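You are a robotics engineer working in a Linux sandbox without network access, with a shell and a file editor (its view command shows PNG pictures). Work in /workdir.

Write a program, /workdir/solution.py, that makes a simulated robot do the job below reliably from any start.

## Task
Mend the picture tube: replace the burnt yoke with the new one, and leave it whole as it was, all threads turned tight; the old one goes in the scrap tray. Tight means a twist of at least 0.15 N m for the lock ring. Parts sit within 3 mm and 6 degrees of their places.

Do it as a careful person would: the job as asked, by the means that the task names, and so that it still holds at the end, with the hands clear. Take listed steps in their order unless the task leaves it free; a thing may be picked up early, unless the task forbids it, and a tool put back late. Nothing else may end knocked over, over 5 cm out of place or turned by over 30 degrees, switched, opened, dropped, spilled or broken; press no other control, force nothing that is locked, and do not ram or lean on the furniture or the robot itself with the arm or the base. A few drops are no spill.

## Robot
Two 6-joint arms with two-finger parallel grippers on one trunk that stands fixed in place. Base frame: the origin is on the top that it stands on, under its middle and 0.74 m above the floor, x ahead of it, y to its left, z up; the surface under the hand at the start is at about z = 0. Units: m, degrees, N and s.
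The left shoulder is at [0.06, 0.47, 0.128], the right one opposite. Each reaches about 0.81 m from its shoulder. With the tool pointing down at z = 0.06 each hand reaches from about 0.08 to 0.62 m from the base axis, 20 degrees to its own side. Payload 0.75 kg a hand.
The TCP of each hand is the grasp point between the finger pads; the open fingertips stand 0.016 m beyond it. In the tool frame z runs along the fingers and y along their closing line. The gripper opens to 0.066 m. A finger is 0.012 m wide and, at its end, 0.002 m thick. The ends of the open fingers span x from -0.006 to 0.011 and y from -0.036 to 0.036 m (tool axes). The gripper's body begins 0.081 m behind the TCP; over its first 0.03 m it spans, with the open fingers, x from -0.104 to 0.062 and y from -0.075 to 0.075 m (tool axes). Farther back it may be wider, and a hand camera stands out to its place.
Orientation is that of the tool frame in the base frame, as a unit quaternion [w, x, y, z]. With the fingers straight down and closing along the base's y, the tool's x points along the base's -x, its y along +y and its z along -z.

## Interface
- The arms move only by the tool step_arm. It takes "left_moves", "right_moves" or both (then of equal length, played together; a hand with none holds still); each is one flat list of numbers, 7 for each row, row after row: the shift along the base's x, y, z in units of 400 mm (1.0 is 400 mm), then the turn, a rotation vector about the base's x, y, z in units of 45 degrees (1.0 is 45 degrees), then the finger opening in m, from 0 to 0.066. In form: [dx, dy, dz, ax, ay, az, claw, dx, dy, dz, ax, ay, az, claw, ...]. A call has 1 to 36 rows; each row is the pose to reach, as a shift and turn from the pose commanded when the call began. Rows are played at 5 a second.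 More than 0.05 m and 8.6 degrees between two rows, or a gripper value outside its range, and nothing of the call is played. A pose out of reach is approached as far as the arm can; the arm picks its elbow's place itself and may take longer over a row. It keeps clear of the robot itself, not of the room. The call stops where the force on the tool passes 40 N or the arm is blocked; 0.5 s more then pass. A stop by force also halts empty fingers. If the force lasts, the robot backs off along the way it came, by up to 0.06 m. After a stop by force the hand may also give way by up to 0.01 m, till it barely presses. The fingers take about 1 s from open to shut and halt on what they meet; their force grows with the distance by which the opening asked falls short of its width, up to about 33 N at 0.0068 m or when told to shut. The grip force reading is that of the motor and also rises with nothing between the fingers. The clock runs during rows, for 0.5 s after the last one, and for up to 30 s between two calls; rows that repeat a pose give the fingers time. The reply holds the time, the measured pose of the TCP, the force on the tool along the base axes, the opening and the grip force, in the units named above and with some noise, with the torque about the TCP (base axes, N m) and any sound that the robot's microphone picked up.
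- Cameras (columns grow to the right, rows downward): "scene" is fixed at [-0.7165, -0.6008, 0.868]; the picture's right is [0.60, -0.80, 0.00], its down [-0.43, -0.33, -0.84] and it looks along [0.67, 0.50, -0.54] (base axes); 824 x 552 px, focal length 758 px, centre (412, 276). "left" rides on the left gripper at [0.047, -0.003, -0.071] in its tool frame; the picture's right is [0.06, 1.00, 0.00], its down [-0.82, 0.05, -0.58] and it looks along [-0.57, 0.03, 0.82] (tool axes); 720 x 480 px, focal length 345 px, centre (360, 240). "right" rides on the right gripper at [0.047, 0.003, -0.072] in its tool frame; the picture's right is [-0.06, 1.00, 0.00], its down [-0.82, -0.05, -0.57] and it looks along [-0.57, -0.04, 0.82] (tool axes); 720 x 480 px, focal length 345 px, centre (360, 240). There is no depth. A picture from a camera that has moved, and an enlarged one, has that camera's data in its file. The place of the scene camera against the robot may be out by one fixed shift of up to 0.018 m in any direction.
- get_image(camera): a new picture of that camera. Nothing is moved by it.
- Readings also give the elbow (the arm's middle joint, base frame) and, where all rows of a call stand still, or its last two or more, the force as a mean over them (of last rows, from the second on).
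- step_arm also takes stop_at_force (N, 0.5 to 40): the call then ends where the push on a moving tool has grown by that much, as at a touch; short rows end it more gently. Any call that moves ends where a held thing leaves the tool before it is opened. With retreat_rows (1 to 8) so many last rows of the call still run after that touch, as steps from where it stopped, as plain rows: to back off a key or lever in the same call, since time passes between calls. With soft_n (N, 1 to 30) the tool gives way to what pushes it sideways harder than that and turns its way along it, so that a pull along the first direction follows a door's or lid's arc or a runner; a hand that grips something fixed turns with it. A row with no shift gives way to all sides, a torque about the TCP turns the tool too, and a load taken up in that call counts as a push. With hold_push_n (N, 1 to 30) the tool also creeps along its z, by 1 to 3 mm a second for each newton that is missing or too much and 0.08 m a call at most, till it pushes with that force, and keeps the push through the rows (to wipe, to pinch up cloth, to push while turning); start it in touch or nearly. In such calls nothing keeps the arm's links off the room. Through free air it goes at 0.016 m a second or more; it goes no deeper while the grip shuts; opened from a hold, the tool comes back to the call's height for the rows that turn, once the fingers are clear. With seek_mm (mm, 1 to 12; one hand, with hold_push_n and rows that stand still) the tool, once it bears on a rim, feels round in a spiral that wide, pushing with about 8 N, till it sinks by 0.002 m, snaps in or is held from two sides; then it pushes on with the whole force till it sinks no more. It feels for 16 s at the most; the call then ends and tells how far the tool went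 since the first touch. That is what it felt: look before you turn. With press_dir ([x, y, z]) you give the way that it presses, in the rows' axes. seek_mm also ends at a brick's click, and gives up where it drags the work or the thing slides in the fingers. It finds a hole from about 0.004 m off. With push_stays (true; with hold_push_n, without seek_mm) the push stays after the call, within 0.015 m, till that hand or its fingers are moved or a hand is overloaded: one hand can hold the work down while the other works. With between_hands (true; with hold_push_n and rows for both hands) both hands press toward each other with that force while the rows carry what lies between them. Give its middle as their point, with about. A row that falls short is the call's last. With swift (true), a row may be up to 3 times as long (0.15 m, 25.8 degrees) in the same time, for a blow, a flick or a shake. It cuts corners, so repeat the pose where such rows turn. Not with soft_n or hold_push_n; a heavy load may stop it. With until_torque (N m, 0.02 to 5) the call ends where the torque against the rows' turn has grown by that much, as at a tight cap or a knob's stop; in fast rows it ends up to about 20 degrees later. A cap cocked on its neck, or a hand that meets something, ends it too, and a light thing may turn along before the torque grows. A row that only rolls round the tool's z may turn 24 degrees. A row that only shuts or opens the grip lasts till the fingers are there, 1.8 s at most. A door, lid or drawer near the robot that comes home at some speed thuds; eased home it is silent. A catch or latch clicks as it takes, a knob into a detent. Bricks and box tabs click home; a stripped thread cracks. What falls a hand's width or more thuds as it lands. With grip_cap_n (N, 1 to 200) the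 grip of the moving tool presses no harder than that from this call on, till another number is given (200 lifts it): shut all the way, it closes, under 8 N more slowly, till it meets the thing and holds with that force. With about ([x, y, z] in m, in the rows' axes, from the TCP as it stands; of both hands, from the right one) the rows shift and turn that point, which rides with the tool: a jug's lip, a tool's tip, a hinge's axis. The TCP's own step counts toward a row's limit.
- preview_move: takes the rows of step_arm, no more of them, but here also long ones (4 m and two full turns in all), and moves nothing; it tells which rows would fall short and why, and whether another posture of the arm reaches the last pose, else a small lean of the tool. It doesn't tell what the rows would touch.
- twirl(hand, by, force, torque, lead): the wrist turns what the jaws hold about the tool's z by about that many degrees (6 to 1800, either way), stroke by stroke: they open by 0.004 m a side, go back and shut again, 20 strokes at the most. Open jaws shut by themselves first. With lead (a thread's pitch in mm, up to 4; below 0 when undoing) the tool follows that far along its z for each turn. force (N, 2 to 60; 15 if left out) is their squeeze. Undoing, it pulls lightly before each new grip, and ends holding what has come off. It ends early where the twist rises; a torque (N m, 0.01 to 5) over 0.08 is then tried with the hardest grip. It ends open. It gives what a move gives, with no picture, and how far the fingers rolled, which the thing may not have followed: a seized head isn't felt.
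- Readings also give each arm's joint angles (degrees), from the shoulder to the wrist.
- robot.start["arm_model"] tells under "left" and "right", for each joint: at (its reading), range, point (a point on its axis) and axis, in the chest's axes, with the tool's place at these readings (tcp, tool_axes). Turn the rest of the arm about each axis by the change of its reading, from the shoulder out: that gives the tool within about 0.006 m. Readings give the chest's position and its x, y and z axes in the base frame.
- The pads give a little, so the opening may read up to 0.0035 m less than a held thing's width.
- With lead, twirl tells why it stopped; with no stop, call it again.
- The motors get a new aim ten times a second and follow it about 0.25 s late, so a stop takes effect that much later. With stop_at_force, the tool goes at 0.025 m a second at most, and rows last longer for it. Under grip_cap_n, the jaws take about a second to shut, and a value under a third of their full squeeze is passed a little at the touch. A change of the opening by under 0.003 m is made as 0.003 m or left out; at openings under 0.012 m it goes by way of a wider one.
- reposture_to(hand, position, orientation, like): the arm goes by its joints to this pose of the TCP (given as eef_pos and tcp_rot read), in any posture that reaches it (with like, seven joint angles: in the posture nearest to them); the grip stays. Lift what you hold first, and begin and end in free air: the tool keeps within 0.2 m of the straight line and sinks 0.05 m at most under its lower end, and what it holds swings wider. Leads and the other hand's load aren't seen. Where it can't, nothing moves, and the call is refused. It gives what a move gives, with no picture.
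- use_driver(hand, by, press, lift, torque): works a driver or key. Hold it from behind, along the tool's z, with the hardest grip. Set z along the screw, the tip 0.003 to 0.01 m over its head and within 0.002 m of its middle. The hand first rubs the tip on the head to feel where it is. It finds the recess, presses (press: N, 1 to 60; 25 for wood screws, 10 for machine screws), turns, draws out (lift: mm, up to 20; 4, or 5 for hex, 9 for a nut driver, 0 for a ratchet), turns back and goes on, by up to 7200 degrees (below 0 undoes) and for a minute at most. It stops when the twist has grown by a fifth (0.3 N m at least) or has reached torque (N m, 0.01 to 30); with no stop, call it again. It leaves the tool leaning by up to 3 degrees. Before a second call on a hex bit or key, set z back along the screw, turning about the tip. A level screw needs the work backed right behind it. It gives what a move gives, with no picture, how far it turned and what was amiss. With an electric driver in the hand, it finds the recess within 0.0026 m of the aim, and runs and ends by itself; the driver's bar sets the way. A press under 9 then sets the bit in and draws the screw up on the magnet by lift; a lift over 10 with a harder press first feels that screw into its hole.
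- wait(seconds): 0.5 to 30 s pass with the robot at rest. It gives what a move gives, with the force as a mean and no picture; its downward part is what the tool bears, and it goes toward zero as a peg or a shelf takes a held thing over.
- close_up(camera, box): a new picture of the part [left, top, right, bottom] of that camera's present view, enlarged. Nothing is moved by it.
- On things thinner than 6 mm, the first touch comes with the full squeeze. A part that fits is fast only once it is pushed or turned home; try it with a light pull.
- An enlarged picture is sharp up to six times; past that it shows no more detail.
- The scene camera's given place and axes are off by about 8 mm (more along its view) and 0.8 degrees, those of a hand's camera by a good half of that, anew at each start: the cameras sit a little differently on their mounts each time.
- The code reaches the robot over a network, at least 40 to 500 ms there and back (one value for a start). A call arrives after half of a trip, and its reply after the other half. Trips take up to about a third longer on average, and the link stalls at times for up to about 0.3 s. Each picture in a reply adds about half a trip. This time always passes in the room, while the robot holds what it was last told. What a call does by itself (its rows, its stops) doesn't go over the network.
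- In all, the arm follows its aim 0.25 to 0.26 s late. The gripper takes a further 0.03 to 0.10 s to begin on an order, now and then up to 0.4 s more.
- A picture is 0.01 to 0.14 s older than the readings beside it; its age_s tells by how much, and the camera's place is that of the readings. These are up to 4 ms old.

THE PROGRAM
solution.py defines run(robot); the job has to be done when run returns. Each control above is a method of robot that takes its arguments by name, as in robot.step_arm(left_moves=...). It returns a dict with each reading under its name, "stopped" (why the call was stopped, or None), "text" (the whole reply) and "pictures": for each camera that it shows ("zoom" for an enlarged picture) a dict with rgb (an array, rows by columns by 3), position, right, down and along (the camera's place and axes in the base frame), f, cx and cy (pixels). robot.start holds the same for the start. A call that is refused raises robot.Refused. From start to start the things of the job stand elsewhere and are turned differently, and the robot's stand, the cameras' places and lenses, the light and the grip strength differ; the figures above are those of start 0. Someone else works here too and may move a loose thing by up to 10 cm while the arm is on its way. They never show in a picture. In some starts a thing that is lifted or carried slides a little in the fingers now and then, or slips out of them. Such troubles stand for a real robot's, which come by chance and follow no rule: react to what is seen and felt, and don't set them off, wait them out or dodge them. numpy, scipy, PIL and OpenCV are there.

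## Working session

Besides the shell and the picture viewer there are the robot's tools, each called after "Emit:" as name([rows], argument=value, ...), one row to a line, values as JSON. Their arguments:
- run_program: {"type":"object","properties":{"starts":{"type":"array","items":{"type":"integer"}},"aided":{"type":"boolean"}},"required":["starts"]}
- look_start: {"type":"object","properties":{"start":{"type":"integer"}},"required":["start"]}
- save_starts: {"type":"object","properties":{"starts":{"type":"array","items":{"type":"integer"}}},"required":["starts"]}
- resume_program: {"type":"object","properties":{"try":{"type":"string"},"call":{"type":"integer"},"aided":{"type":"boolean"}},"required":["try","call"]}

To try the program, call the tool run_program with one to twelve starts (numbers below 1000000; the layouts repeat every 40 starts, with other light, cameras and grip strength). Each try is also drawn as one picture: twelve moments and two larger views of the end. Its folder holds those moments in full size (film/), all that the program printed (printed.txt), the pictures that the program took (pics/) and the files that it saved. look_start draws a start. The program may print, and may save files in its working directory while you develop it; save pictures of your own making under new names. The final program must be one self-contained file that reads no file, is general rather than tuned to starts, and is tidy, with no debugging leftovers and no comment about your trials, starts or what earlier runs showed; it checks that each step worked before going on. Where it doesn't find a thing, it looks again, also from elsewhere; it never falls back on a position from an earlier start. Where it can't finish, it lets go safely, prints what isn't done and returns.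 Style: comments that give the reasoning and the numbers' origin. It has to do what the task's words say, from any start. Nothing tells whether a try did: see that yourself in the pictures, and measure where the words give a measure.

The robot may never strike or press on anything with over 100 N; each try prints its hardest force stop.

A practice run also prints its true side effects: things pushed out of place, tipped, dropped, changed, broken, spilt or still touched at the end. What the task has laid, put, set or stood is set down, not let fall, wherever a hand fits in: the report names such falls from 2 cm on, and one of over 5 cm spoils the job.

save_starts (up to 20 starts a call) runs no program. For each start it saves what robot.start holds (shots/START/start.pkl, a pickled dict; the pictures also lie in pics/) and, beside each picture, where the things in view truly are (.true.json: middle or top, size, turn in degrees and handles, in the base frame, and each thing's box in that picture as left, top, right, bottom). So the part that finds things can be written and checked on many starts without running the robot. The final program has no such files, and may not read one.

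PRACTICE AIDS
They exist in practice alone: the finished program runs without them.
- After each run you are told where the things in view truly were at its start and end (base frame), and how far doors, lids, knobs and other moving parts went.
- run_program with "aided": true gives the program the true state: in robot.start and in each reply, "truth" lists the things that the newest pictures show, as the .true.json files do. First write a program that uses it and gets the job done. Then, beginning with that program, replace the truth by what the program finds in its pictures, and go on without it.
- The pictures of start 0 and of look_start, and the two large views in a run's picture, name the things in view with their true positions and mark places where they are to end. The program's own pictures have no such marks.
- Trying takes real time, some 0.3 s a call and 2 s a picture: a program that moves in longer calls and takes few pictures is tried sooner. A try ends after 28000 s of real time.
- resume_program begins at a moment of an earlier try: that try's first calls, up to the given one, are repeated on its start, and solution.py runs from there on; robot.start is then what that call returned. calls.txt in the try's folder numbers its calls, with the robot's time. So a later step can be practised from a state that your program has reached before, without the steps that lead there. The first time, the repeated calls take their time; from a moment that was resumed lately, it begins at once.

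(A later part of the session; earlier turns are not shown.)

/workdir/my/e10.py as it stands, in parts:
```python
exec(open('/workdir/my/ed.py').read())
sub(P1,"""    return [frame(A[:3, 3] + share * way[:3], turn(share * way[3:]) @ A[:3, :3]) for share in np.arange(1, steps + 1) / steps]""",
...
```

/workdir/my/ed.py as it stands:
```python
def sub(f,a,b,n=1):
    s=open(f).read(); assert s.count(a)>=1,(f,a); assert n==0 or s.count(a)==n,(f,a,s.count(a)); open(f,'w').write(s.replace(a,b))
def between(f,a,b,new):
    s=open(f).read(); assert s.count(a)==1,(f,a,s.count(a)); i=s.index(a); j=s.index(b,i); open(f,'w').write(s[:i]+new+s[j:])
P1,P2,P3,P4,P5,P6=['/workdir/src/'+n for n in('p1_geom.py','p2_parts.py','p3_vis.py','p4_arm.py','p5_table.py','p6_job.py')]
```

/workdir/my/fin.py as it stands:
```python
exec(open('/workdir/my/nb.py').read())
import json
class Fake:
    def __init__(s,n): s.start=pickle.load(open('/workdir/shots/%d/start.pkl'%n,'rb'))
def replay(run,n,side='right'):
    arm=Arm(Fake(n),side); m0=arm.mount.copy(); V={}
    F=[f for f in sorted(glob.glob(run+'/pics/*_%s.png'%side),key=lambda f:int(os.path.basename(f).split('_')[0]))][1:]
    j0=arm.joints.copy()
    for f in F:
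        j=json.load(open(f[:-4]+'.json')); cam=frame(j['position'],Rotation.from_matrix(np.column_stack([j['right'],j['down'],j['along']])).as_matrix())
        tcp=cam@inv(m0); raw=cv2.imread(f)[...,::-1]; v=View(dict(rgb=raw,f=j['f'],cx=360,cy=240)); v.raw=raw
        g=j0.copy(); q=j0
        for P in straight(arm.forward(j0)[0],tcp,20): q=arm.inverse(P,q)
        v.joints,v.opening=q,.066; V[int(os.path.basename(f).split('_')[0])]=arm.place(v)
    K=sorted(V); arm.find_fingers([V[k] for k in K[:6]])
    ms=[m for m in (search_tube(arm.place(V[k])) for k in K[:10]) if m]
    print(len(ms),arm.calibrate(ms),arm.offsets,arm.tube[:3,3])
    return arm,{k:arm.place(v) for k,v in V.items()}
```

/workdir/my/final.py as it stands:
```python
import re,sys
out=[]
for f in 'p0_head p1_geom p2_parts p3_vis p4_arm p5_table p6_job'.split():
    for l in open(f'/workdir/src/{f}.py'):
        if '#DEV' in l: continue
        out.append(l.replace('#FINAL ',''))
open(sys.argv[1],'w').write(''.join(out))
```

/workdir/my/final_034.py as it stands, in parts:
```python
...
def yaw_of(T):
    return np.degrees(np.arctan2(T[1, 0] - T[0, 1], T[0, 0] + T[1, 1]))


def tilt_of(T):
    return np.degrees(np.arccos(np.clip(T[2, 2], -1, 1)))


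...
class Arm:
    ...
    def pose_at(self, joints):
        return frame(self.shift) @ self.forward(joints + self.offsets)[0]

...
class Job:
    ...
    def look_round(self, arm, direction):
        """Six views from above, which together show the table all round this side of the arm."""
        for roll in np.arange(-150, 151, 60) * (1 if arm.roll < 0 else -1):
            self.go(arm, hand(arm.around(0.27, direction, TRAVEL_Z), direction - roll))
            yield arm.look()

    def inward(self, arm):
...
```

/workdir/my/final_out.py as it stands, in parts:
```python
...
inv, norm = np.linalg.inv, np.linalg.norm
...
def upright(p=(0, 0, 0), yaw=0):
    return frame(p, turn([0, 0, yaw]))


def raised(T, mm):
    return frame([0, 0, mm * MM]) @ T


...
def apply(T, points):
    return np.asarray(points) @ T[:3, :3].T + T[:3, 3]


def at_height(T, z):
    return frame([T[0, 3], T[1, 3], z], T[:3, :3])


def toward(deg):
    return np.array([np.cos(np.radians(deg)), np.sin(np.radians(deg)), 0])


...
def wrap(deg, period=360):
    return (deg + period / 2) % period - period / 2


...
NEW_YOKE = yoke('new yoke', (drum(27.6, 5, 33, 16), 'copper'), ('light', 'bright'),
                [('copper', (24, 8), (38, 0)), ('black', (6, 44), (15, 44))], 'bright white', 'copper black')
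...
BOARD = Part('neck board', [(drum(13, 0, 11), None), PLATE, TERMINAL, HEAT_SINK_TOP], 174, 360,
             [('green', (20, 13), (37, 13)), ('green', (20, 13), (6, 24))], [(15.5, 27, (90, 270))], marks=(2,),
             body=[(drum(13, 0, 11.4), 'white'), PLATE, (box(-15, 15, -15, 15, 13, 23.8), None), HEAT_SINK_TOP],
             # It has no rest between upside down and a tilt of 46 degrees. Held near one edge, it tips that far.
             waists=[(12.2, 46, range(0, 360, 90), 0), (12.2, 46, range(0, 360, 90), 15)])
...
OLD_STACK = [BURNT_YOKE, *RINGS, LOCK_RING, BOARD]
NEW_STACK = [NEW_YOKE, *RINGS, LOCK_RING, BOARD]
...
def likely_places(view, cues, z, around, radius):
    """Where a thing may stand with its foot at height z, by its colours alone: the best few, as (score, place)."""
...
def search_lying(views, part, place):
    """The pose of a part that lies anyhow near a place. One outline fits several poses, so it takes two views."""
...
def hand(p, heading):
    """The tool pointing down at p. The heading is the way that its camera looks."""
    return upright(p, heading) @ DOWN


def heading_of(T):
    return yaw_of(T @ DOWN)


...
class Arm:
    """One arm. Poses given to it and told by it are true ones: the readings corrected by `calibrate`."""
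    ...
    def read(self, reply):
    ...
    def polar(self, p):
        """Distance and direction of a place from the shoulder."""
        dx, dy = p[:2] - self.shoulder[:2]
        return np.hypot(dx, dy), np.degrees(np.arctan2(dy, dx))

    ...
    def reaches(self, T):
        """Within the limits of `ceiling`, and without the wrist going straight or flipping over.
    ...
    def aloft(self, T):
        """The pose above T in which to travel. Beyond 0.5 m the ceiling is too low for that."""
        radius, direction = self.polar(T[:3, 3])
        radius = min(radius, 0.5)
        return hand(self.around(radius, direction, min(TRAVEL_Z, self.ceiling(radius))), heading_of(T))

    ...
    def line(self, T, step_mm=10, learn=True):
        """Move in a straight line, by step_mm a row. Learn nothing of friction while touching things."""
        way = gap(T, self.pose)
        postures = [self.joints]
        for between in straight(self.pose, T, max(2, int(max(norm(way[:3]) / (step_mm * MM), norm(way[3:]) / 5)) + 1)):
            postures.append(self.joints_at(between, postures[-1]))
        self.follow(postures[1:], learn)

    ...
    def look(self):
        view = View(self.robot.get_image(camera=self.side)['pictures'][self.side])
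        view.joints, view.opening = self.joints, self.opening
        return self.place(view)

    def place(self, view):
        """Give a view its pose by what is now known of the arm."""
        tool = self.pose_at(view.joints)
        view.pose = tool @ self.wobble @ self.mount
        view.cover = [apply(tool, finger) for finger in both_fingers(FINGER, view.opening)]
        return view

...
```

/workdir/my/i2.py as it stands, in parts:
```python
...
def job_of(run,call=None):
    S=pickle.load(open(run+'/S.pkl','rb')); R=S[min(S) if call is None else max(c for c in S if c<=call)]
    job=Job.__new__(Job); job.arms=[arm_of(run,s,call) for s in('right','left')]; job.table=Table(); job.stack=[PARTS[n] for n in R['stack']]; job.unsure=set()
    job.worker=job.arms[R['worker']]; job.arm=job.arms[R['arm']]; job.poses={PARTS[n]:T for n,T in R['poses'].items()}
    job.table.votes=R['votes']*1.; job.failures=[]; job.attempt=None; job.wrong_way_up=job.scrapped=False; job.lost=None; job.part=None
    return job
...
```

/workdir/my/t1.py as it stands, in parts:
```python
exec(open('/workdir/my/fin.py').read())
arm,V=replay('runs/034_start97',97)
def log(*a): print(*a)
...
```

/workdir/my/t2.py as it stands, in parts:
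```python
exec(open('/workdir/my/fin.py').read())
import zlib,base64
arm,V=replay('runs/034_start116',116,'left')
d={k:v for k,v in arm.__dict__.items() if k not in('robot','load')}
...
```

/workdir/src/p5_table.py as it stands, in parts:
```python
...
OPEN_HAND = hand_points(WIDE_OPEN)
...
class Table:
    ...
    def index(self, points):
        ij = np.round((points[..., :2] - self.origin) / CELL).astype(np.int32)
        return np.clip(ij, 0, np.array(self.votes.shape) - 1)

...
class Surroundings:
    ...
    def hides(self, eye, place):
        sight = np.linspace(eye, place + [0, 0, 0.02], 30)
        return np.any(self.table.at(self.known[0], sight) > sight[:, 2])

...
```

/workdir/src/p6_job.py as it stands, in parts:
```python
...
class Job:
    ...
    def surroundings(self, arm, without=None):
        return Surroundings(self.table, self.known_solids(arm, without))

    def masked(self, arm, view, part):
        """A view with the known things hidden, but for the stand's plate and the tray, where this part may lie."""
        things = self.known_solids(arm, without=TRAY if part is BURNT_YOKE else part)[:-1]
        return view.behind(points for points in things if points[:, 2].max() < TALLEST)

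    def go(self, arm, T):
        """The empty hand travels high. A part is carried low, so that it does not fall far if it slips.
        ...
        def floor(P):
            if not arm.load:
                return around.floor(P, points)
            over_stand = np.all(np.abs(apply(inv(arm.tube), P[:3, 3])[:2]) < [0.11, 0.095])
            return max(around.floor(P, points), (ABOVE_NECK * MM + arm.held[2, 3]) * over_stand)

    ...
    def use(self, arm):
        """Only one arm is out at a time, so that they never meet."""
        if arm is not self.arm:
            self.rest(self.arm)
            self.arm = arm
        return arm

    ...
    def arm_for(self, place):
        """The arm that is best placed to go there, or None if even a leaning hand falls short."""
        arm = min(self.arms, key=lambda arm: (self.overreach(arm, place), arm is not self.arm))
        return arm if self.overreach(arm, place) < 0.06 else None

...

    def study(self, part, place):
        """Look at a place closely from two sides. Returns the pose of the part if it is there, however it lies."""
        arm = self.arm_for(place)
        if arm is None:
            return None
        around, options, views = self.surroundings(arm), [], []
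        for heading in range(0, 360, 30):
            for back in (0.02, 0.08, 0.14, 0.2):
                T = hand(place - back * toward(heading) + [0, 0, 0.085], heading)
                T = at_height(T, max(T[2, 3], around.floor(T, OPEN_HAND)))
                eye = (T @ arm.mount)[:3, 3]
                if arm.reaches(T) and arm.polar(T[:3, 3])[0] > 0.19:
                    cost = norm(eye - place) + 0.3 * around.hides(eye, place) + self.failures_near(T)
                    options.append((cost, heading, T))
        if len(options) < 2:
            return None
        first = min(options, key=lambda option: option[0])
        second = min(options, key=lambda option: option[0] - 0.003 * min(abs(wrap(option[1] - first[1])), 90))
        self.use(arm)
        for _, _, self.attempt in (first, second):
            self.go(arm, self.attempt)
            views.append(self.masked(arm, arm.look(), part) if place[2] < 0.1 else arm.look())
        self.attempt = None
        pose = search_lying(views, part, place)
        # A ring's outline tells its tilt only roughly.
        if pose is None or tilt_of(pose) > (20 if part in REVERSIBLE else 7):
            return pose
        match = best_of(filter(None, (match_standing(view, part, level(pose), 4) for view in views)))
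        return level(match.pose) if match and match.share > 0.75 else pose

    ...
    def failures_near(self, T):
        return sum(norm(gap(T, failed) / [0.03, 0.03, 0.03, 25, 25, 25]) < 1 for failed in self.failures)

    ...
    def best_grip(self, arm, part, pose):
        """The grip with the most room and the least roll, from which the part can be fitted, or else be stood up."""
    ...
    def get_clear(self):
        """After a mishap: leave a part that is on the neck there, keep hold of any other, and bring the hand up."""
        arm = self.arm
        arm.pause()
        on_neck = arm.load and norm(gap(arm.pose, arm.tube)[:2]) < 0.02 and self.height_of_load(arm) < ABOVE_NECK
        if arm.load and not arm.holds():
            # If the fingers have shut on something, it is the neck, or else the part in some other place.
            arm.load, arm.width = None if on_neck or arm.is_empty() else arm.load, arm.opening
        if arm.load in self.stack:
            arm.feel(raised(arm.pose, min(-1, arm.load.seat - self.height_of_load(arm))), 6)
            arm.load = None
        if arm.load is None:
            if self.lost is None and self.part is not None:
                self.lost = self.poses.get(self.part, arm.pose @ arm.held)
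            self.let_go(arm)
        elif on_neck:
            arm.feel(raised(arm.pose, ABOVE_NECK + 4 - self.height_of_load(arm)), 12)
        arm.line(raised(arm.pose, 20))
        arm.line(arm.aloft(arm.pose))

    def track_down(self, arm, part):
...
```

```bash
cd /workdir; cp -r src my/src_034; cat > my/e35.py <<'E'
exec(open('/workdir/my/ed.py').read())
sub(P6,'''        arm.line(raised(arm.pose, 20))
        arm.line(arm.aloft(arm.pose))
''','''        if arm.reaches(raised(arm.pose, 20)):  # it may be as high as the wrist allows already
            arm.line(raised(arm.pose, 20))
        arm.line(arm.aloft(arm.pose))
''')
s=open(P6).read()
a=s.index('    def study(self, part, place):'); b=s.index("        # A ring's outline tells its tilt only roughly.")
s=s[:a]+'''    def close_views(self, arm, part, place):
        """Up to four views of a place from nearby, each from as new a side as may be."""
        around, options, headings = self.surroundings(arm), [], []
        for heading in range(0, 360, 30):
            for back in (0.02, 0.08, 0.14, 0.2):
                T = hand(place - back * toward(heading) + [0, 0, 0.085], heading)
                T = at_height(T, max(T[2, 3], around.floor(T, OPEN_HAND)))
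                eye = (T @ arm.mount)[:3, 3]
                if arm.reaches(T) and arm.polar(T[:3, 3])[0] > 0.19:
                    cost = norm(eye - place) + 0.3 * around.hides(eye, place) + self.failures_near(T)
                    options.append((cost, heading, T))
        for _ in range(min(4, len(options))):
            # A right angle to the earlier views is worth 0.27 m of distance.
            options.sort(key=lambda option: option[0] - 0.003 * min([90] + [abs(wrap(option[1] - h)) for h in headings]))
            _, heading, T = options.pop(0)
            headings.append(heading)
            self.use(arm)
            self.attempt = T
            self.go(arm, T)
            self.attempt = None
            yield self.masked(arm, arm.look(), part) if place[2] < 0.1 else arm.look()

    def study(self, part, place):
        """Look at a place closely. Returns the pose of the part if it is there, however it lies."""
        arm = self.arm_for(place)
        if arm is None:
            return None
        views, pose, colour = [], None, 0
        for view in self.close_views(arm, part, place):
            poses = (search_lying([earlier, view], part, place) for earlier in views)
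            pose = next((pose for pose in poses if pose is not None), None)
            views.append(view)
            # Shadow or glare can hide half of the outlines from one side. So go on round if its colour shows there.
            colour = max([colour] + [score for score, _ in likely_places(view, part.patch, place[2], place, 0.04)])
            log('    study', part.name, len(views), 'colour %.2f' % colour)  #DEV
            if pose is not None or (len(views) > 1 and colour < 0.4):
                break
'''+s[b:]
open(P6,'w').write(s)
E
python3 my/e35.py; diff my/src_034/p6_job.py src/p6_job.py; python3 my/final.py my/final_new.py; awk 'length>120{print FILENAME": "FNR}' my/final_new.py; cat my/names.py | head -20
```

```text
245,250c245,247
<     def study(self, part, place):
<         """Look at a place closely from two sides. Returns the pose of the part if it is there, however it lies."""
<         arm = self.arm_for(place)
<         if arm is None:
<             return None
<         around, options, views = self.surroundings(arm), [], []
---
>     def close_views(self, arm, part, place):
>         """Up to four views of a place from nearby, each from as new a side as may be."""
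>         around, options, headings = self.surroundings(arm), [], []
259c256,270
<         if len(options) < 2:
---
>         for _ in range(min(4, len(options))):
>             # A right angle to the earlier views is worth 0.27 m of distance.
>             options.sort(key=lambda option: option[0] - 0.003 * min([90] + [abs(wrap(option[1] - h)) for h in headings]))
>             _, heading, T = options.pop(0)
>             headings.append(heading)
>             self.use(arm)
>             self.attempt = T
>             self.go(arm, T)
>             self.attempt = None
>             yield self.masked(arm, arm.look(), part) if place[2] < 0.1 else arm.look()
> 
>     def study(self, part, place):
>         """Look at a place closely. Returns the pose of the part if it is there, however it lies."""
>         arm = self.arm_for(place)
>         if arm is None:
261,268c272,281
<         first = min(options, key=lambda option: option[0])
<         second = min(options, key=lambda option: option[0] - 0.003 * min(abs(wrap(option[1] - first[1])), 90))
<         self.use(arm)
<         for _, _, self.attempt in (first, second):
<             self.go(arm, self.attempt)
<             views.append(self.masked(arm, arm.look(), part) if place[2] < 0.1 else arm.look())
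<         self.attempt = None
<         pose = search_lying(views, part, place)
---
>         views, pose, colour = [], None, 0
>         for view in self.close_views(arm, part, place):
>             poses = (search_lying([earlier, view], part, place) for earlier in views)
>             pose = next((pose for pose in poses if pose is not None), None)
>             views.append(view)
>             # Shadow or glare can hide half of the outlines from one side. So go on round if its colour shows there.
>             colour = max([colour] + [score for score, _ in likely_places(view, part.patch, place[2], place, 0.04)])
>             log('    study', part.name, len(views), 'colour %.2f' % colour)  #DEV
>             if pose is not None or (len(views) > 1 and colour < 0.4):
>                 break
760c773,774
<         arm.line(raised(arm.pose, 20))
---
>         if arm.reaches(raised(arm.pose, 20)):  # it may be as high as the wrist allows already
>             arm.line(raised(arm.pose, 20))
my/final_new.py: 1330
import sys,symtable,builtins,ast
src=open(sys.argv[1]).read()
top=symtable.symtable(src,'s','exec')
defined={s.get_name() for s in top.get_symbols() if s.is_assigned() or s.is_imported() or s.is_namespace()}|set(dir(builtins))
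used=set()
def walk(t):
    for s in t.get_symbols():
        if s.is_global() and s.is_referenced():
            used.add(s.get_name())
            if s.get_name() not in defined: print('UNDEF',t.get_name(),s.get_name())
        if t.get_type()=='function' and s.is_local() and s.is_assigned() and not s.is_referenced() and s.get_name()!='_' and not any(s.get_name() in [x.get_name() for x in c.get_symbols()] for c in t.get_children()): print('unused local',t.get_name(),s.get_name())
    for c in t.get_children(): walk(c)
walk(top)
for s in top.get_symbols():
    if s.is_referenced(): used.add(s.get_name())
print('unused globals',[s.get_name() for s in top.get_symbols() if s.get_name() not in used])
tree=ast.parse(src)
attrs={n.attr for n in ast.walk(tree) if isinstance(n,ast.Attribute) and isinstance(n.ctx,ast.Load)}
stored={n.attr for n in ast.walk(tree) if isinstance(n,ast.Attribute) and isinstance(n.ctx,ast.Store)}
meth={f.name for c in tree.body if isinstance(c,ast.ClassDef) for f in c.body if isinstance(f,ast.FunctionDef)}
```

```bash
cd /workdir; grep -n -B1 -A1 "lying .* tilt " runs/03[0-3]*/log.txt | grep " tilt " | cut -c1-150 | awk '{print}' | head -100
```

```text
runs/030_start60/log.txt:403:[326]     lying new yoke 0.97 0.89 [ 0 36  0 34  0] [ 5 34  0 29  0] tilt 1 [ 292. -558.   21.]
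runs/030_start63/log.txt:392:[326]     lying new yoke 0.40 0.12 [ 0 19  0 11  0] [4 3 0 5 0] tilt 15 [ 126. -105.  188.]
runs/030_start63/log.txt:403:[354]     lying new yoke 0.85 0.78 [20  9 36 23 29] [16 18  9 35 24] tilt 99 [ 186. -306.   29.]
runs/030_start63/log.txt:450:[393]     lying new yoke 0.77 0.97 [ 3 33  0 22 16] [ 0 33  0 26  0] tilt 1 [ 394. -485.   25.]
runs/030_start68/log.txt:378:[311]     lying new yoke 0.75 1.00 [ 5 36  3 17 22] [ 0 36  0 26  0] tilt 1 [  52. -308.   21.]
runs/030_start73/log.txt:392:[314]     lying new yoke 0.86 0.92 [ 0 35  0 33  0] [ 7 34  0 28  0] tilt 0 [ 292. -543.   23.]
runs/032_start42/log.txt:252:[230]     lying green ring 0.57 0.18 [34] [11] tilt 73 [ 165. -102.  180.]
runs/032_start42/log.txt:264:[259]     lying green ring 0.00 0.00 [0] [0] tilt 45 [544. 130.  20.]
runs/032_start42/log.txt:276:[289]     lying green ring 0.00 0.00 [0] [0] tilt 45 [465.  89.  20.]
runs/032_start42/log.txt:280:[295]     lying green ring 0.00 0.00 [0] [0] tilt 60 [356.  34.  22.]
runs/032_start42/log.txt:290:[320]     lying green ring 0.42 0.00 [25] [0] tilt 72 [167. -32.  23.]
runs/032_start42/log.txt:294:[327]     lying green ring 0.38 0.76 [23] [16] tilt 98 [115. -66.  22.]
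runs/032_start42/log.txt:305:[353]     lying green ring 0.75 0.58 [24] [7] tilt 85 [ 116. -141.   23.]
runs/032_start42/log.txt:309:[360]     lying green ring 0.71 0.16 [32] [4] tilt 64 [ 138. -174.   22.]
runs/032_start42/log.txt:320:[387]     lying green ring 0.23 0.00 [14] [0] tilt 16 [-13. 242.  14.]
runs/032_start42/log.txt:324:[395]     lying green ring 0.18 0.00 [11] [0] tilt 16 [ -7. 203.  14.]
runs/032_start42/log.txt:328:[402]     lying green ring 0.67 0.18 [40] [11] tilt 59 [344. 231.  22.]
runs/032_start55/log.txt:208:[197]     lying blue ring 0.87 0.85 [52] [51] tilt 6 [228. 147.   4.]
runs/032_start55/log.txt:589:[445]     lying blue ring 0.87 0.90 [52] [54] tilt 0 [248. 223.   4.]
runs/032_start56/log.txt:408:[329]     lying new yoke 0.89 0.90 [ 1 34  0 35  0] [ 5 33  0 31  0] tilt 1 [ 291. -551.   22.]
runs/032_start58/log.txt:512:[396]     lying green ring 0.87 0.87 [52] [52] tilt 1 [ 402. -467.    2.]
runs/032_start69/log.txt:367:[305]     lying new yoke 0.88 0.96 [ 4 34  0 28  0] [ 6 33  0 34  0] tilt 0 [ 119. -281.   22.]
runs/032_start71/log.txt:385:[317]     lying new yoke 0.65 0.94 [ 3 32  4 12 21] [ 0 32  0 29  0] tilt 1 [ 158. -319.   21.]
runs/032_start71/log.txt:614:[474]     lying red ring 0.90 0.90 [54] [54] tilt 13 [  69. -116.    3.]
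runs/032_start71/log.txt:963:[754]     lying burnt yoke 0.71 0.65 [ 0  1  0 33  0] [ 0  6  0 14  0] tilt 26 [141. 262.  34.]
runs/032_start71/log.txt:974:[782]     lying burnt yoke 0.72 0.71 [ 0  1  0  0 53] [ 0  3  0  0 49] tilt 179 [145. 264.  30.]
runs/032_start75/log.txt:358:[291]     lying new yoke 0.94 0.92 [ 6 33  0 33  0] [ 5 32  0 31  0] tilt 0 [ 125. -277.   21.]
runs/032_start78/log.txt:733:[578]     lying burnt yoke 0.89 0.95 [21  1  2 18 21] [ 0 12  0 28  0] tilt 0 [213. 109.  25.]
runs/033_start81/log.txt:194:[189]     lying blue ring 0.91 0.87 [52] [52] tilt 0 [ 278. -233.    4.]
runs/033_start81/log.txt:332:[279]     lying burnt yoke 0.44 0.42 [ 2  0 25  0  0] [ 0  1  0  0 24] tilt 101 [207. -17.  26.]
runs/033_start81/log.txt:344:[310]     lying burnt yoke 0.70 0.75 [22  6 10  1 23] [24  6  8  2 19] tilt 101 [187. 182.  27.]
runs/033_start81/log.txt:716:[589]     lying burnt yoke 0.49 0.26 [ 0  6  1  0 24] [7 3 7 3 7] tilt 119 [ 82. 242.  27.]
runs/033_start81/log.txt:727:[619]     lying burnt yoke 0.76 0.62 [ 0 23  3  0 30] [27  4  8  9 18] tilt 100 [ 70. 246.  28.]
runs/033_start84/log.txt:725:[580]     lying burnt yoke 0.61 0.23 [ 0  9  0 19  0] [ 4 11  1  0  0] tilt 60 [247.  92.  35.]
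runs/033_start84/log.txt:729:[590]     lying burnt yoke 0.84 0.83 [ 6  5  0 30  0] [ 7  4  0 32  0] tilt 2 [269. 102.  23.]
runs/033_start85/log.txt:517:[408]     lying green ring 0.93 0.88 [56] [53] tilt 0 [ 321. -423.    5.]
runs/033_start85/log.txt:547:[439]     lying green ring 0.38 0.10 [23] [6] tilt 61 [ 147. -132.  177.]
runs/033_start85/log.txt:552:[452]     lying green ring 0.88 0.85 [53] [51] tilt 0 [ 235. -402.    3.]
runs/033_start88/log.txt:308:[266]     lying red ring 0.90 0.87 [54] [52] tilt 1 [ 312. -540.   -0.]
runs/033_start88/log.txt:461:[368]     lying red ring 0.88 0.88 [53] [53] tilt 0 [ 287. -592.    0.]
runs/033_start89/log.txt:496:[383]     lying green ring 0.88 0.88 [53] [53] tilt 1 [ 246. -335.    3.]
runs/033_start93/log.txt:202:[203]     lying blue ring 0.82 0.91 [45] [31] tilt 0 [ 257. -250.    1.]
runs/033_start93/log.txt:510:[420]     lying green ring 0.91 0.92 [52] [55] tilt 1 [ 302. -330.    2.]
runs/033_start93/log.txt:577:[471]     lying blue ring 0.77 0.82 [43] [27] tilt 0 [ 257. -253.    3.]
```

```bash
cd /workdir; cat > my/e36.py <<'E'
exec(open('/workdir/my/ed.py').read())
sub(P6,'''            options.sort(key=lambda option: option[0] - 0.003 * min([90] + [abs(wrap(option[1] - h)) for h in headings]))
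''','''            options.sort(key=lambda option: option[0] - 0.003 * np.abs(wrap(option[1] - headings)).min(initial=90))
''')
sub(P6,"self.surroundings(arm), [], []\n        for heading in range(0, 360, 30):","self.surroundings(arm), [], np.array([])\n        for heading in range(0, 360, 30):")
sub(P6,"            headings.append(heading)\n","            headings = np.append(headings, heading)\n")
E
python3 my/e36.py; python3 my/final.py my/final_new.py; awk 'length>120{print FILENAME": "FNR}' my/final_new.py; python3 my/names.py my/final_new.py
cat > my/t3.py <<'E'
exec(open('/workdir/my/fin.py').read())
from itertools import combinations
from multiprocessing import Pool
arm,V=replay('runs/034_start116',116,'left')
arm2,W=replay('runs/034_start97',97)
OUT=[]
def log(*a): OUT.append(a)
def f(job):
    which,a,b,k,place=job; OUT.clear(); U=V if which else W; part=(OLD_STACK+[NEW_YOKE])[k]
    t=time.time(); p=search_lying([U[a],U[b]],part,place)
    return a,b,part.name,'colour %.2f'%max([0]+[s for v in (a,b) for s,_ in likely_places(U[v],part.patch,place[2],place,.04)]),OUT[-1][2],OUT[-1][3].sum()+OUT[-1][4].sum(),'FOUND' if p is not None else '','%.1fs'%(time.time()-t)
jobs=[(1,a,b,k,apply(arm.tube,[0,0,.16])) for k in (0,4,5,6) for a,b in combinations((413,416,421,425),2)]
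jobs+=[(0,a,b,5,np.array([.134,-.337,0])) for a,b in combinations((615,619,605,612,601),2)]
with Pool(4) as P:
    for r in P.map(f,jobs): print(*r)
E
time python3 my/t3.py
```

```text
unused local straight way
unused local search_lying tilts
unused local travel at
unused local search_table room
unused globals ['run', '_']
unused methods [] unused attrs set()
6 0.2476803735728601 [-0.06  0.21  0.03  0.89  1.09  0.61] [ 0.12 -0.    0.  ]
5 0.40095164381383885 [ 0.01  0.29 -0.52 -2.11  1.18 -2.88] [ 0.17 -0.1   0.  ]
413 416 burnt yoke colour 0.86 0.41 0.17 59  7.4s
413 421 burnt yoke colour 0.81 0.41 0.06 50  6.5s
413 425 burnt yoke colour 0.81 0.41 0.08 50  6.3s
416 421 burnt yoke colour 0.86 0.52 0.13 54  10.2s
416 425 burnt yoke colour 0.86 0.52 0.17 64  9.3s
421 425 burnt yoke colour 0.78 0.39 0.08 22  10.9s
413 416 lock ring colour 0.79 0.72 0.30 103  3.6s
413 421 lock ring colour 0.66 0.73 0.22 94  3.5s
413 425 lock ring colour 0.68 0.73 0.43 114  3.3s
416 421 lock ring colour 0.79 0.94 0.28 105  2.8s
416 425 lock ring colour 0.79 0.94 0.42 118  2.5s
421 425 lock ring colour 0.68 0.60 0.59 117  3.2s
413 416 neck board colour 0.44 0.44 0.12 71  10.2s
413 421 neck board colour 0.44 0.40 0.15 76  10.1s
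413 425 neck board colour 0.44 0.44 0.10 67  9.3s
416 421 neck board colour 0.43 0.39 0.19 60  9.7s
416 425 neck board colour 0.42 0.35 0.29 78  10.6s
421 425 neck board colour 0.43 0.36 0.03 46  8.4s
413 416 new yoke colour 0.85 0.29 0.19 70  13.4s
413 421 new yoke colour 0.77 0.29 0.16 62  12.6s
413 425 new yoke colour 0.77 0.25 0.28 73  12.5s
416 421 new yoke colour 0.85 0.51 0.07 54  10.4s
416 425 new yoke colour 0.85 0.51 0.21 67  11.0s
421 425 new yoke colour 0.76 0.35 0.14 30  8.5s
615 619 neck board colour 0.76 0.58 0.81 152  4.3s
615 605 neck board colour 0.76 0.58 0.63 117  4.3s
615 612 neck board colour 0.76 0.58 0.89 151  4.5s
615 601 neck board colour 0.76 0.58 0.71 111  4.0s
619 605 neck board colour 0.70 0.79 0.73 160  3.7s
619 612 neck board colour 0.68 0.79 0.91 186 FOUND 4.0s
619 601 neck board colour 0.73 0.79 0.70 141  4.3s
605 612 neck board colour 0.70 0.76 0.90 170 FOUND 3.2s
605 601 neck board colour 0.73 0.76 0.80 131 FOUND 2.2s
612 601 neck board colour 0.73 0.90 0.78 149 FOUND 4.1s
real	1m32.712s
user	2m27.770s
sys	0m2.291s
```

```bash
cd /workdir; cat > my/t4.py <<'E'
__name__='x'
exec(open('/workdir/my/i2.py').read())
def log(*a): print(*a)
job=job_of('runs/033_start91',10**6); arm=job.use(job.worker); print([p.name for p in job.stack],[p.name for p in job.poses])
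job.stack=list(NEW_STACK[:-1]); job.poses.pop(BOARD,None)
place=np.array([.134,-.337,0]); print(arm.polar(place))
Arm.look=lambda s:print('   look from',(s.pose[:3,3]*1e3).round(),'heading %.0f'%heading_of(s.pose))
job.masked=lambda *a:None
list(job.close_views(arm,BOARD,place))
for yaw in (12,45,80,192):
  for pl in (place,np.array([.16,-.37,0]),np.array([.1,-.33,0])):
    pose=upright(pl,yaw); job.poses[BOARD]=pose; job.failures=[]
    print(yaw,pl,'%.3f'%arm.polar(pl)[0])
    for _ in range(3):
        try: g=job.best_grip(arm,BOARD,pose)
        except Trouble as t: print(t); break
        job.failures.append(pose@g.pose)
E
python3 my/t4.py
```

```text
['new yoke', 'red ring', 'green ring', 'blue ring', 'lock ring', 'neck board'] ['scrap tray', 'burnt yoke']
(np.float64(0.15200579004034662), np.float64(60.94740154554173))
   look from [ 255. -267.   85.] heading -150
   look from [  64. -216.   85.] heading -60
   look from [ 255. -407.  197.] heading 150
   look from [ 214. -337.  159.] heading 180
12 [ 0.13 -0.34  0.  ] 0.152
    grip neck board cost 1.79 w 40 heading 12 LEAN -25 tilt 0
    grip neck board cost 3.79 w 40 heading 12 LEAN -25 tilt 0
    grip neck board cost 5.52 w 40 heading 102 LEAN -25 tilt 0
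12 [ 0.16 -0.37  0.  ] 0.141
    grip neck board cost 1.90 w 40 heading 12 LEAN -42 tilt 0
    grip neck board cost 3.90 w 40 heading 12 LEAN -42 tilt 0
    grip neck board cost 5.90 w 40 heading 12 LEAN -42 tilt 0
12 [ 0.1  -0.33  0.  ] 0.145
    grip neck board cost 7.23 w 40 heading 12 LEAN -42 tilt 0
    grip neck board cost 9.23 w 40 heading 12 LEAN -42 tilt 0
    grip neck board cost 10.12 w 22 heading 102
45 [ 0.13 -0.34  0.  ] 0.152
    grip neck board cost 4.21 w 40 heading 45 LEAN -12 tilt 0
    grip neck board cost 6.21 w 40 heading 45 LEAN -12 tilt 0
    grip neck board cost 7.24 w 40 heading 135 LEAN -42 tilt 0
45 [ 0.16 -0.37  0.  ] 0.141
    grip neck board cost 1.77 w 40 heading 45 LEAN -25 tilt 0
    grip neck board cost 3.77 w 40 heading 45 LEAN -25 tilt 0
    grip neck board cost 5.77 w 40 heading 45 LEAN -25 tilt 0
45 [ 0.1  -0.33  0.  ] 0.145
    grip neck board cost 3.94 w 40 heading 135 LEAN -42 tilt 0
    grip neck board cost 5.94 w 40 heading 135 LEAN -42 tilt 0
    grip neck board cost 7.94 w 40 heading 135 LEAN -42 tilt 0
80 [ 0.13 -0.34  0.  ] 0.152
    grip neck board cost 3.44 w 40 heading -10 LEAN -42 tilt 0
    grip neck board cost 4.25 w 40 heading 80 LEAN -12 tilt 0
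    grip neck board cost 5.44 w 40 heading -10 LEAN -42 tilt 0
80 [ 0.16 -0.37  0.  ] 0.141
    grip neck board cost 2.85 w 40 heading 80 LEAN -25 tilt 0
    grip neck board cost 4.85 w 40 heading 80 LEAN -25 tilt 0
    grip neck board cost 6.85 w 40 heading 80 LEAN -25 tilt 0
80 [ 0.1  -0.33  0.  ] 0.145
    grip neck board cost 5.50 w 40 heading 80 LEAN -25 tilt 0
    grip neck board cost 7.50 w 40 heading 80 LEAN -25 tilt 0
    grip neck board cost 9.50 w 40 heading 80 LEAN -25 tilt 0
192 [ 0.13 -0.34  0.  ] 0.152
    grip neck board cost 1.79 w 40 heading 12 LEAN -25 tilt 0
    grip neck board cost 3.79 w 40 heading 12 LEAN -25 tilt 0
    grip neck board cost 5.52 w 40 heading 102 LEAN -25 tilt 0
192 [ 0.16 -0.37  0.  ] 0.141
    grip neck board cost 1.90 w 40 heading 12 LEAN -42 tilt 0
    grip neck board cost 3.90 w 40 heading 12 LEAN -42 tilt 0
    grip neck board cost 5.90 w 40 heading 12 LEAN -42 tilt 0
192 [ 0.1  -0.33  0.  ] 0.145
    grip neck board cost 7.23 w 40 heading 12 LEAN -42 tilt 0
    grip neck board cost 9.23 w 40 heading 12 LEAN -42 tilt 0
    grip neck board cost 10.12 w 22 heading 102
```

```bash
cd /workdir; cat > my/e37.py <<'E'
exec(open('/workdir/my/ed.py').read())
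s=open(P6).read()
a=s.index("        views, pose, colour = [], None, 0\n"); b=s.index("        # A ring's outline tells its tilt only roughly.")
s=s[:a]+'''        views, pose, colour = [], None, 0
        for view in self.close_views(arm, place):
            if place[2] < 0.1:  # on the neck, the tube has all the colours itself
                view = self.masked(arm, view, part)
                colour = max([colour] + [score for score, _ in likely_places(view, part.patch, 0, place, 0.04)])
            poses = (search_lying([earlier, view], part, place) for earlier in views)
            pose = next((pose for pose in poses if pose is not None), None)
            views.append(view)
            log('    study', part.name, len(views), 'colour %.2f' % colour)  #DEV
            # Shadow or glare can hide half of the outlines from one side. So go on round if its colour shows there.
            if pose is not None or (len(views) > 1 and colour < 0.4):
                break
        else:
            self.failures += [arm.pose_at(view.joints) for view in views]  # another time, look from elsewhere
'''+s[b:]
open(P6,'w').write(s)
sub(P6,"def close_views(self, arm, part, place):","def close_views(self, arm, place):")
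sub(P6,"            yield self.masked(arm, arm.look(), part) if place[2] < 0.1 else arm.look()\n","            yield arm.look()\n")
E
python3 my/e37.py; python3 my/final.py my/final_new.py; awk 'length>120{print FILENAME": "FNR}' my/final_new.py; python3 my/names.py my/final_new.py; diff my/final_034.py my/final_new.py
cat > my/t5.py <<'E'
__name__='x'
exec(open('/workdir/my/fin.py').read())
arm97,W=replay('runs/034_start97',97)
exec(open('/workdir/my/i2.py').read())
def log(*a): print(*a)
job=job_of('runs/033_start91',10**6); arm=job.use(job.worker)
job.stack=list(NEW_STACK[:-1]); job.poses.pop(BOARD,None)
for seq,place in (((615,619,612,605),np.array([.134,-.337,0])),((615,619,615,615),np.array([.134,-.337,0])),((615,619,612,605),np.array([.3,-.45,0.004])),((587,588),apply(arm.tube,[0,0,.16]))):
    it=iter(seq); job.failures=[]
    def look(s):
        v=copy.copy(W[next(it)]); v.joints=s.joints; return v
    Arm.look=look
    p=job.study(BOARD,place); print('=>',None if p is None else ((p[:3,3]*1e3).round(),yaw_of(p),tilt_of(p)),len(job.failures))
E
python3 my/t5.py
```

```text
unused local straight way
unused local search_lying tilts
unused local travel at
unused local search_table room
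unused globals ['run', '_']
unused methods [] unused attrs set()
1317,1322c1317,1319
<     def study(self, part, place):
<         """Look at a place closely from two sides. Returns the pose of the part if it is there, however it lies."""
<         arm = self.arm_for(place)
<         if arm is None:
<             return None
<         around, options, views = self.surroundings(arm), [], []
---
>     def close_views(self, arm, place):
>         """Up to four views of a place from nearby, each from as new a side as may be."""
>         around, options, headings = self.surroundings(arm), [], np.array([])
1331c1328,1342
<         if len(options) < 2:
---
>         for _ in range(min(4, len(options))):
>             # A right angle to the earlier views is worth 0.27 m of distance.
>             options.sort(key=lambda option: option[0] - 0.003 * np.abs(wrap(option[1] - headings)).min(initial=90))
>             _, heading, T = options.pop(0)
>             headings = np.append(headings, heading)
>             self.use(arm)
>             self.attempt = T
>             self.go(arm, T)
>             self.attempt = None
>             yield arm.look()
> 
>     def study(self, part, place):
>         """Look at a place closely. Returns the pose of the part if it is there, however it lies."""
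>         arm = self.arm_for(place)
>         if arm is None:
1333,1340c1344,1356
<         first = min(options, key=lambda option: option[0])
<         second = min(options, key=lambda option: option[0] - 0.003 * min(abs(wrap(option[1] - first[1])), 90))
<         self.use(arm)
<         for _, _, self.attempt in (first, second):
<             self.go(arm, self.attempt)
<             views.append(self.masked(arm, arm.look(), part) if place[2] < 0.1 else arm.look())
<         self.attempt = None
<         pose = search_lying(views, part, place)
---
>         views, pose, colour = [], None, 0
>         for view in self.close_views(arm, place):
>             if place[2] < 0.1:  # on the neck, the tube has all the colours itself
>                 view = self.masked(arm, view, part)
>                 colour = max([colour] + [score for score, _ in likely_places(view, part.patch, 0, place, 0.04)])
>             poses = (search_lying([earlier, view], part, place) for earlier in views)
>             pose = next((pose for pose in poses if pose is not None), None)
>             views.append(view)
>             # Shadow or glare can hide half of the outlines from one side. So go on round if its colour shows there.
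>             if pose is not None or (len(views) > 1 and colour < 0.4):
>                 break
>         else:
>             self.failures += [arm.pose_at(view.joints) for view in views]  # another time, look from elsewhere
1810c1826,1827
<         arm.line(raised(arm.pose, 20))
---
>         if arm.reaches(raised(arm.pose, 20)):  # it may be as high as the wrist allows already
>             arm.line(raised(arm.pose, 20))
5 0.40095164381383885 [ 0.01  0.29 -0.52 -2.11  1.18 -2.88] [ 0.17 -0.1   0.  ]
    study neck board 1 colour 0.75
    lying neck board 0.58 0.81 [ 0 28  0 33] [ 0 32  0 59] tilt 2 [ 134. -337.   13.]
    study neck board 2 colour 0.75
    lying neck board 0.58 0.89 [ 0 28  0 33] [ 0 46  0 44] tilt 2 [ 133. -337.   12.]
    lying neck board 0.79 0.91 [ 0 33  0 60] [ 0 49  0 44] tilt 3 [ 134. -337.   13.]
    study neck board 3 colour 0.75
=> (array([ 134., -337.,    1.]), np.float64(13.547402201879475), np.float64(0.0)) 0
    study neck board 1 colour 0.75
    lying neck board 0.58 0.81 [ 0 28  0 33] [ 0 32  0 59] tilt 2 [ 134. -337.   13.]
    study neck board 2 colour 0.75
    lying neck board 0.58 0.55 [ 0 28  0 33] [ 0 28  0 31] tilt 2 [ 132. -334.   11.]
    lying neck board 0.79 0.53 [ 0 33  0 60] [ 0 22  0 31] tilt 2 [ 131. -333.   13.]
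    study neck board 3 colour 0.75
    lying neck board 0.58 0.55 [ 0 28  0 33] [ 0 28  0 31] tilt 2 [ 132. -334.   11.]
    lying neck board 0.79 0.53 [ 0 33  0 60] [ 0 22  0 31] tilt 2 [ 131. -333.   13.]
    lying neck board 0.58 0.55 [ 0 28  0 33] [ 0 28  0 31] tilt 2 [ 132. -334.   11.]
    study neck board 4 colour 0.75
=> None 4
    study neck board 1 colour 0.00
    lying neck board 0.00 0.00 [0 0 0 0] [0 0 0 0] tilt 105 [ 312. -468.   26.]
    study neck board 2 colour 0.00
=> None 0
    study neck board 1 colour 0.00
    lying neck board 0.40 0.39 [ 0  0  8 51] [ 0  0  8 49] tilt 136 [ 164. -104.  184.]
    study neck board 2 colour 0.00
=> None 0
```

```bash
cd /workdir; cp my/final_new.py solution.py; cp solution.py my/final_037.py; cp -r src my/src_037; python3 -m py_compile solution.py && grep -c "#DEV\|open(" solution.py
```

```text
0
```

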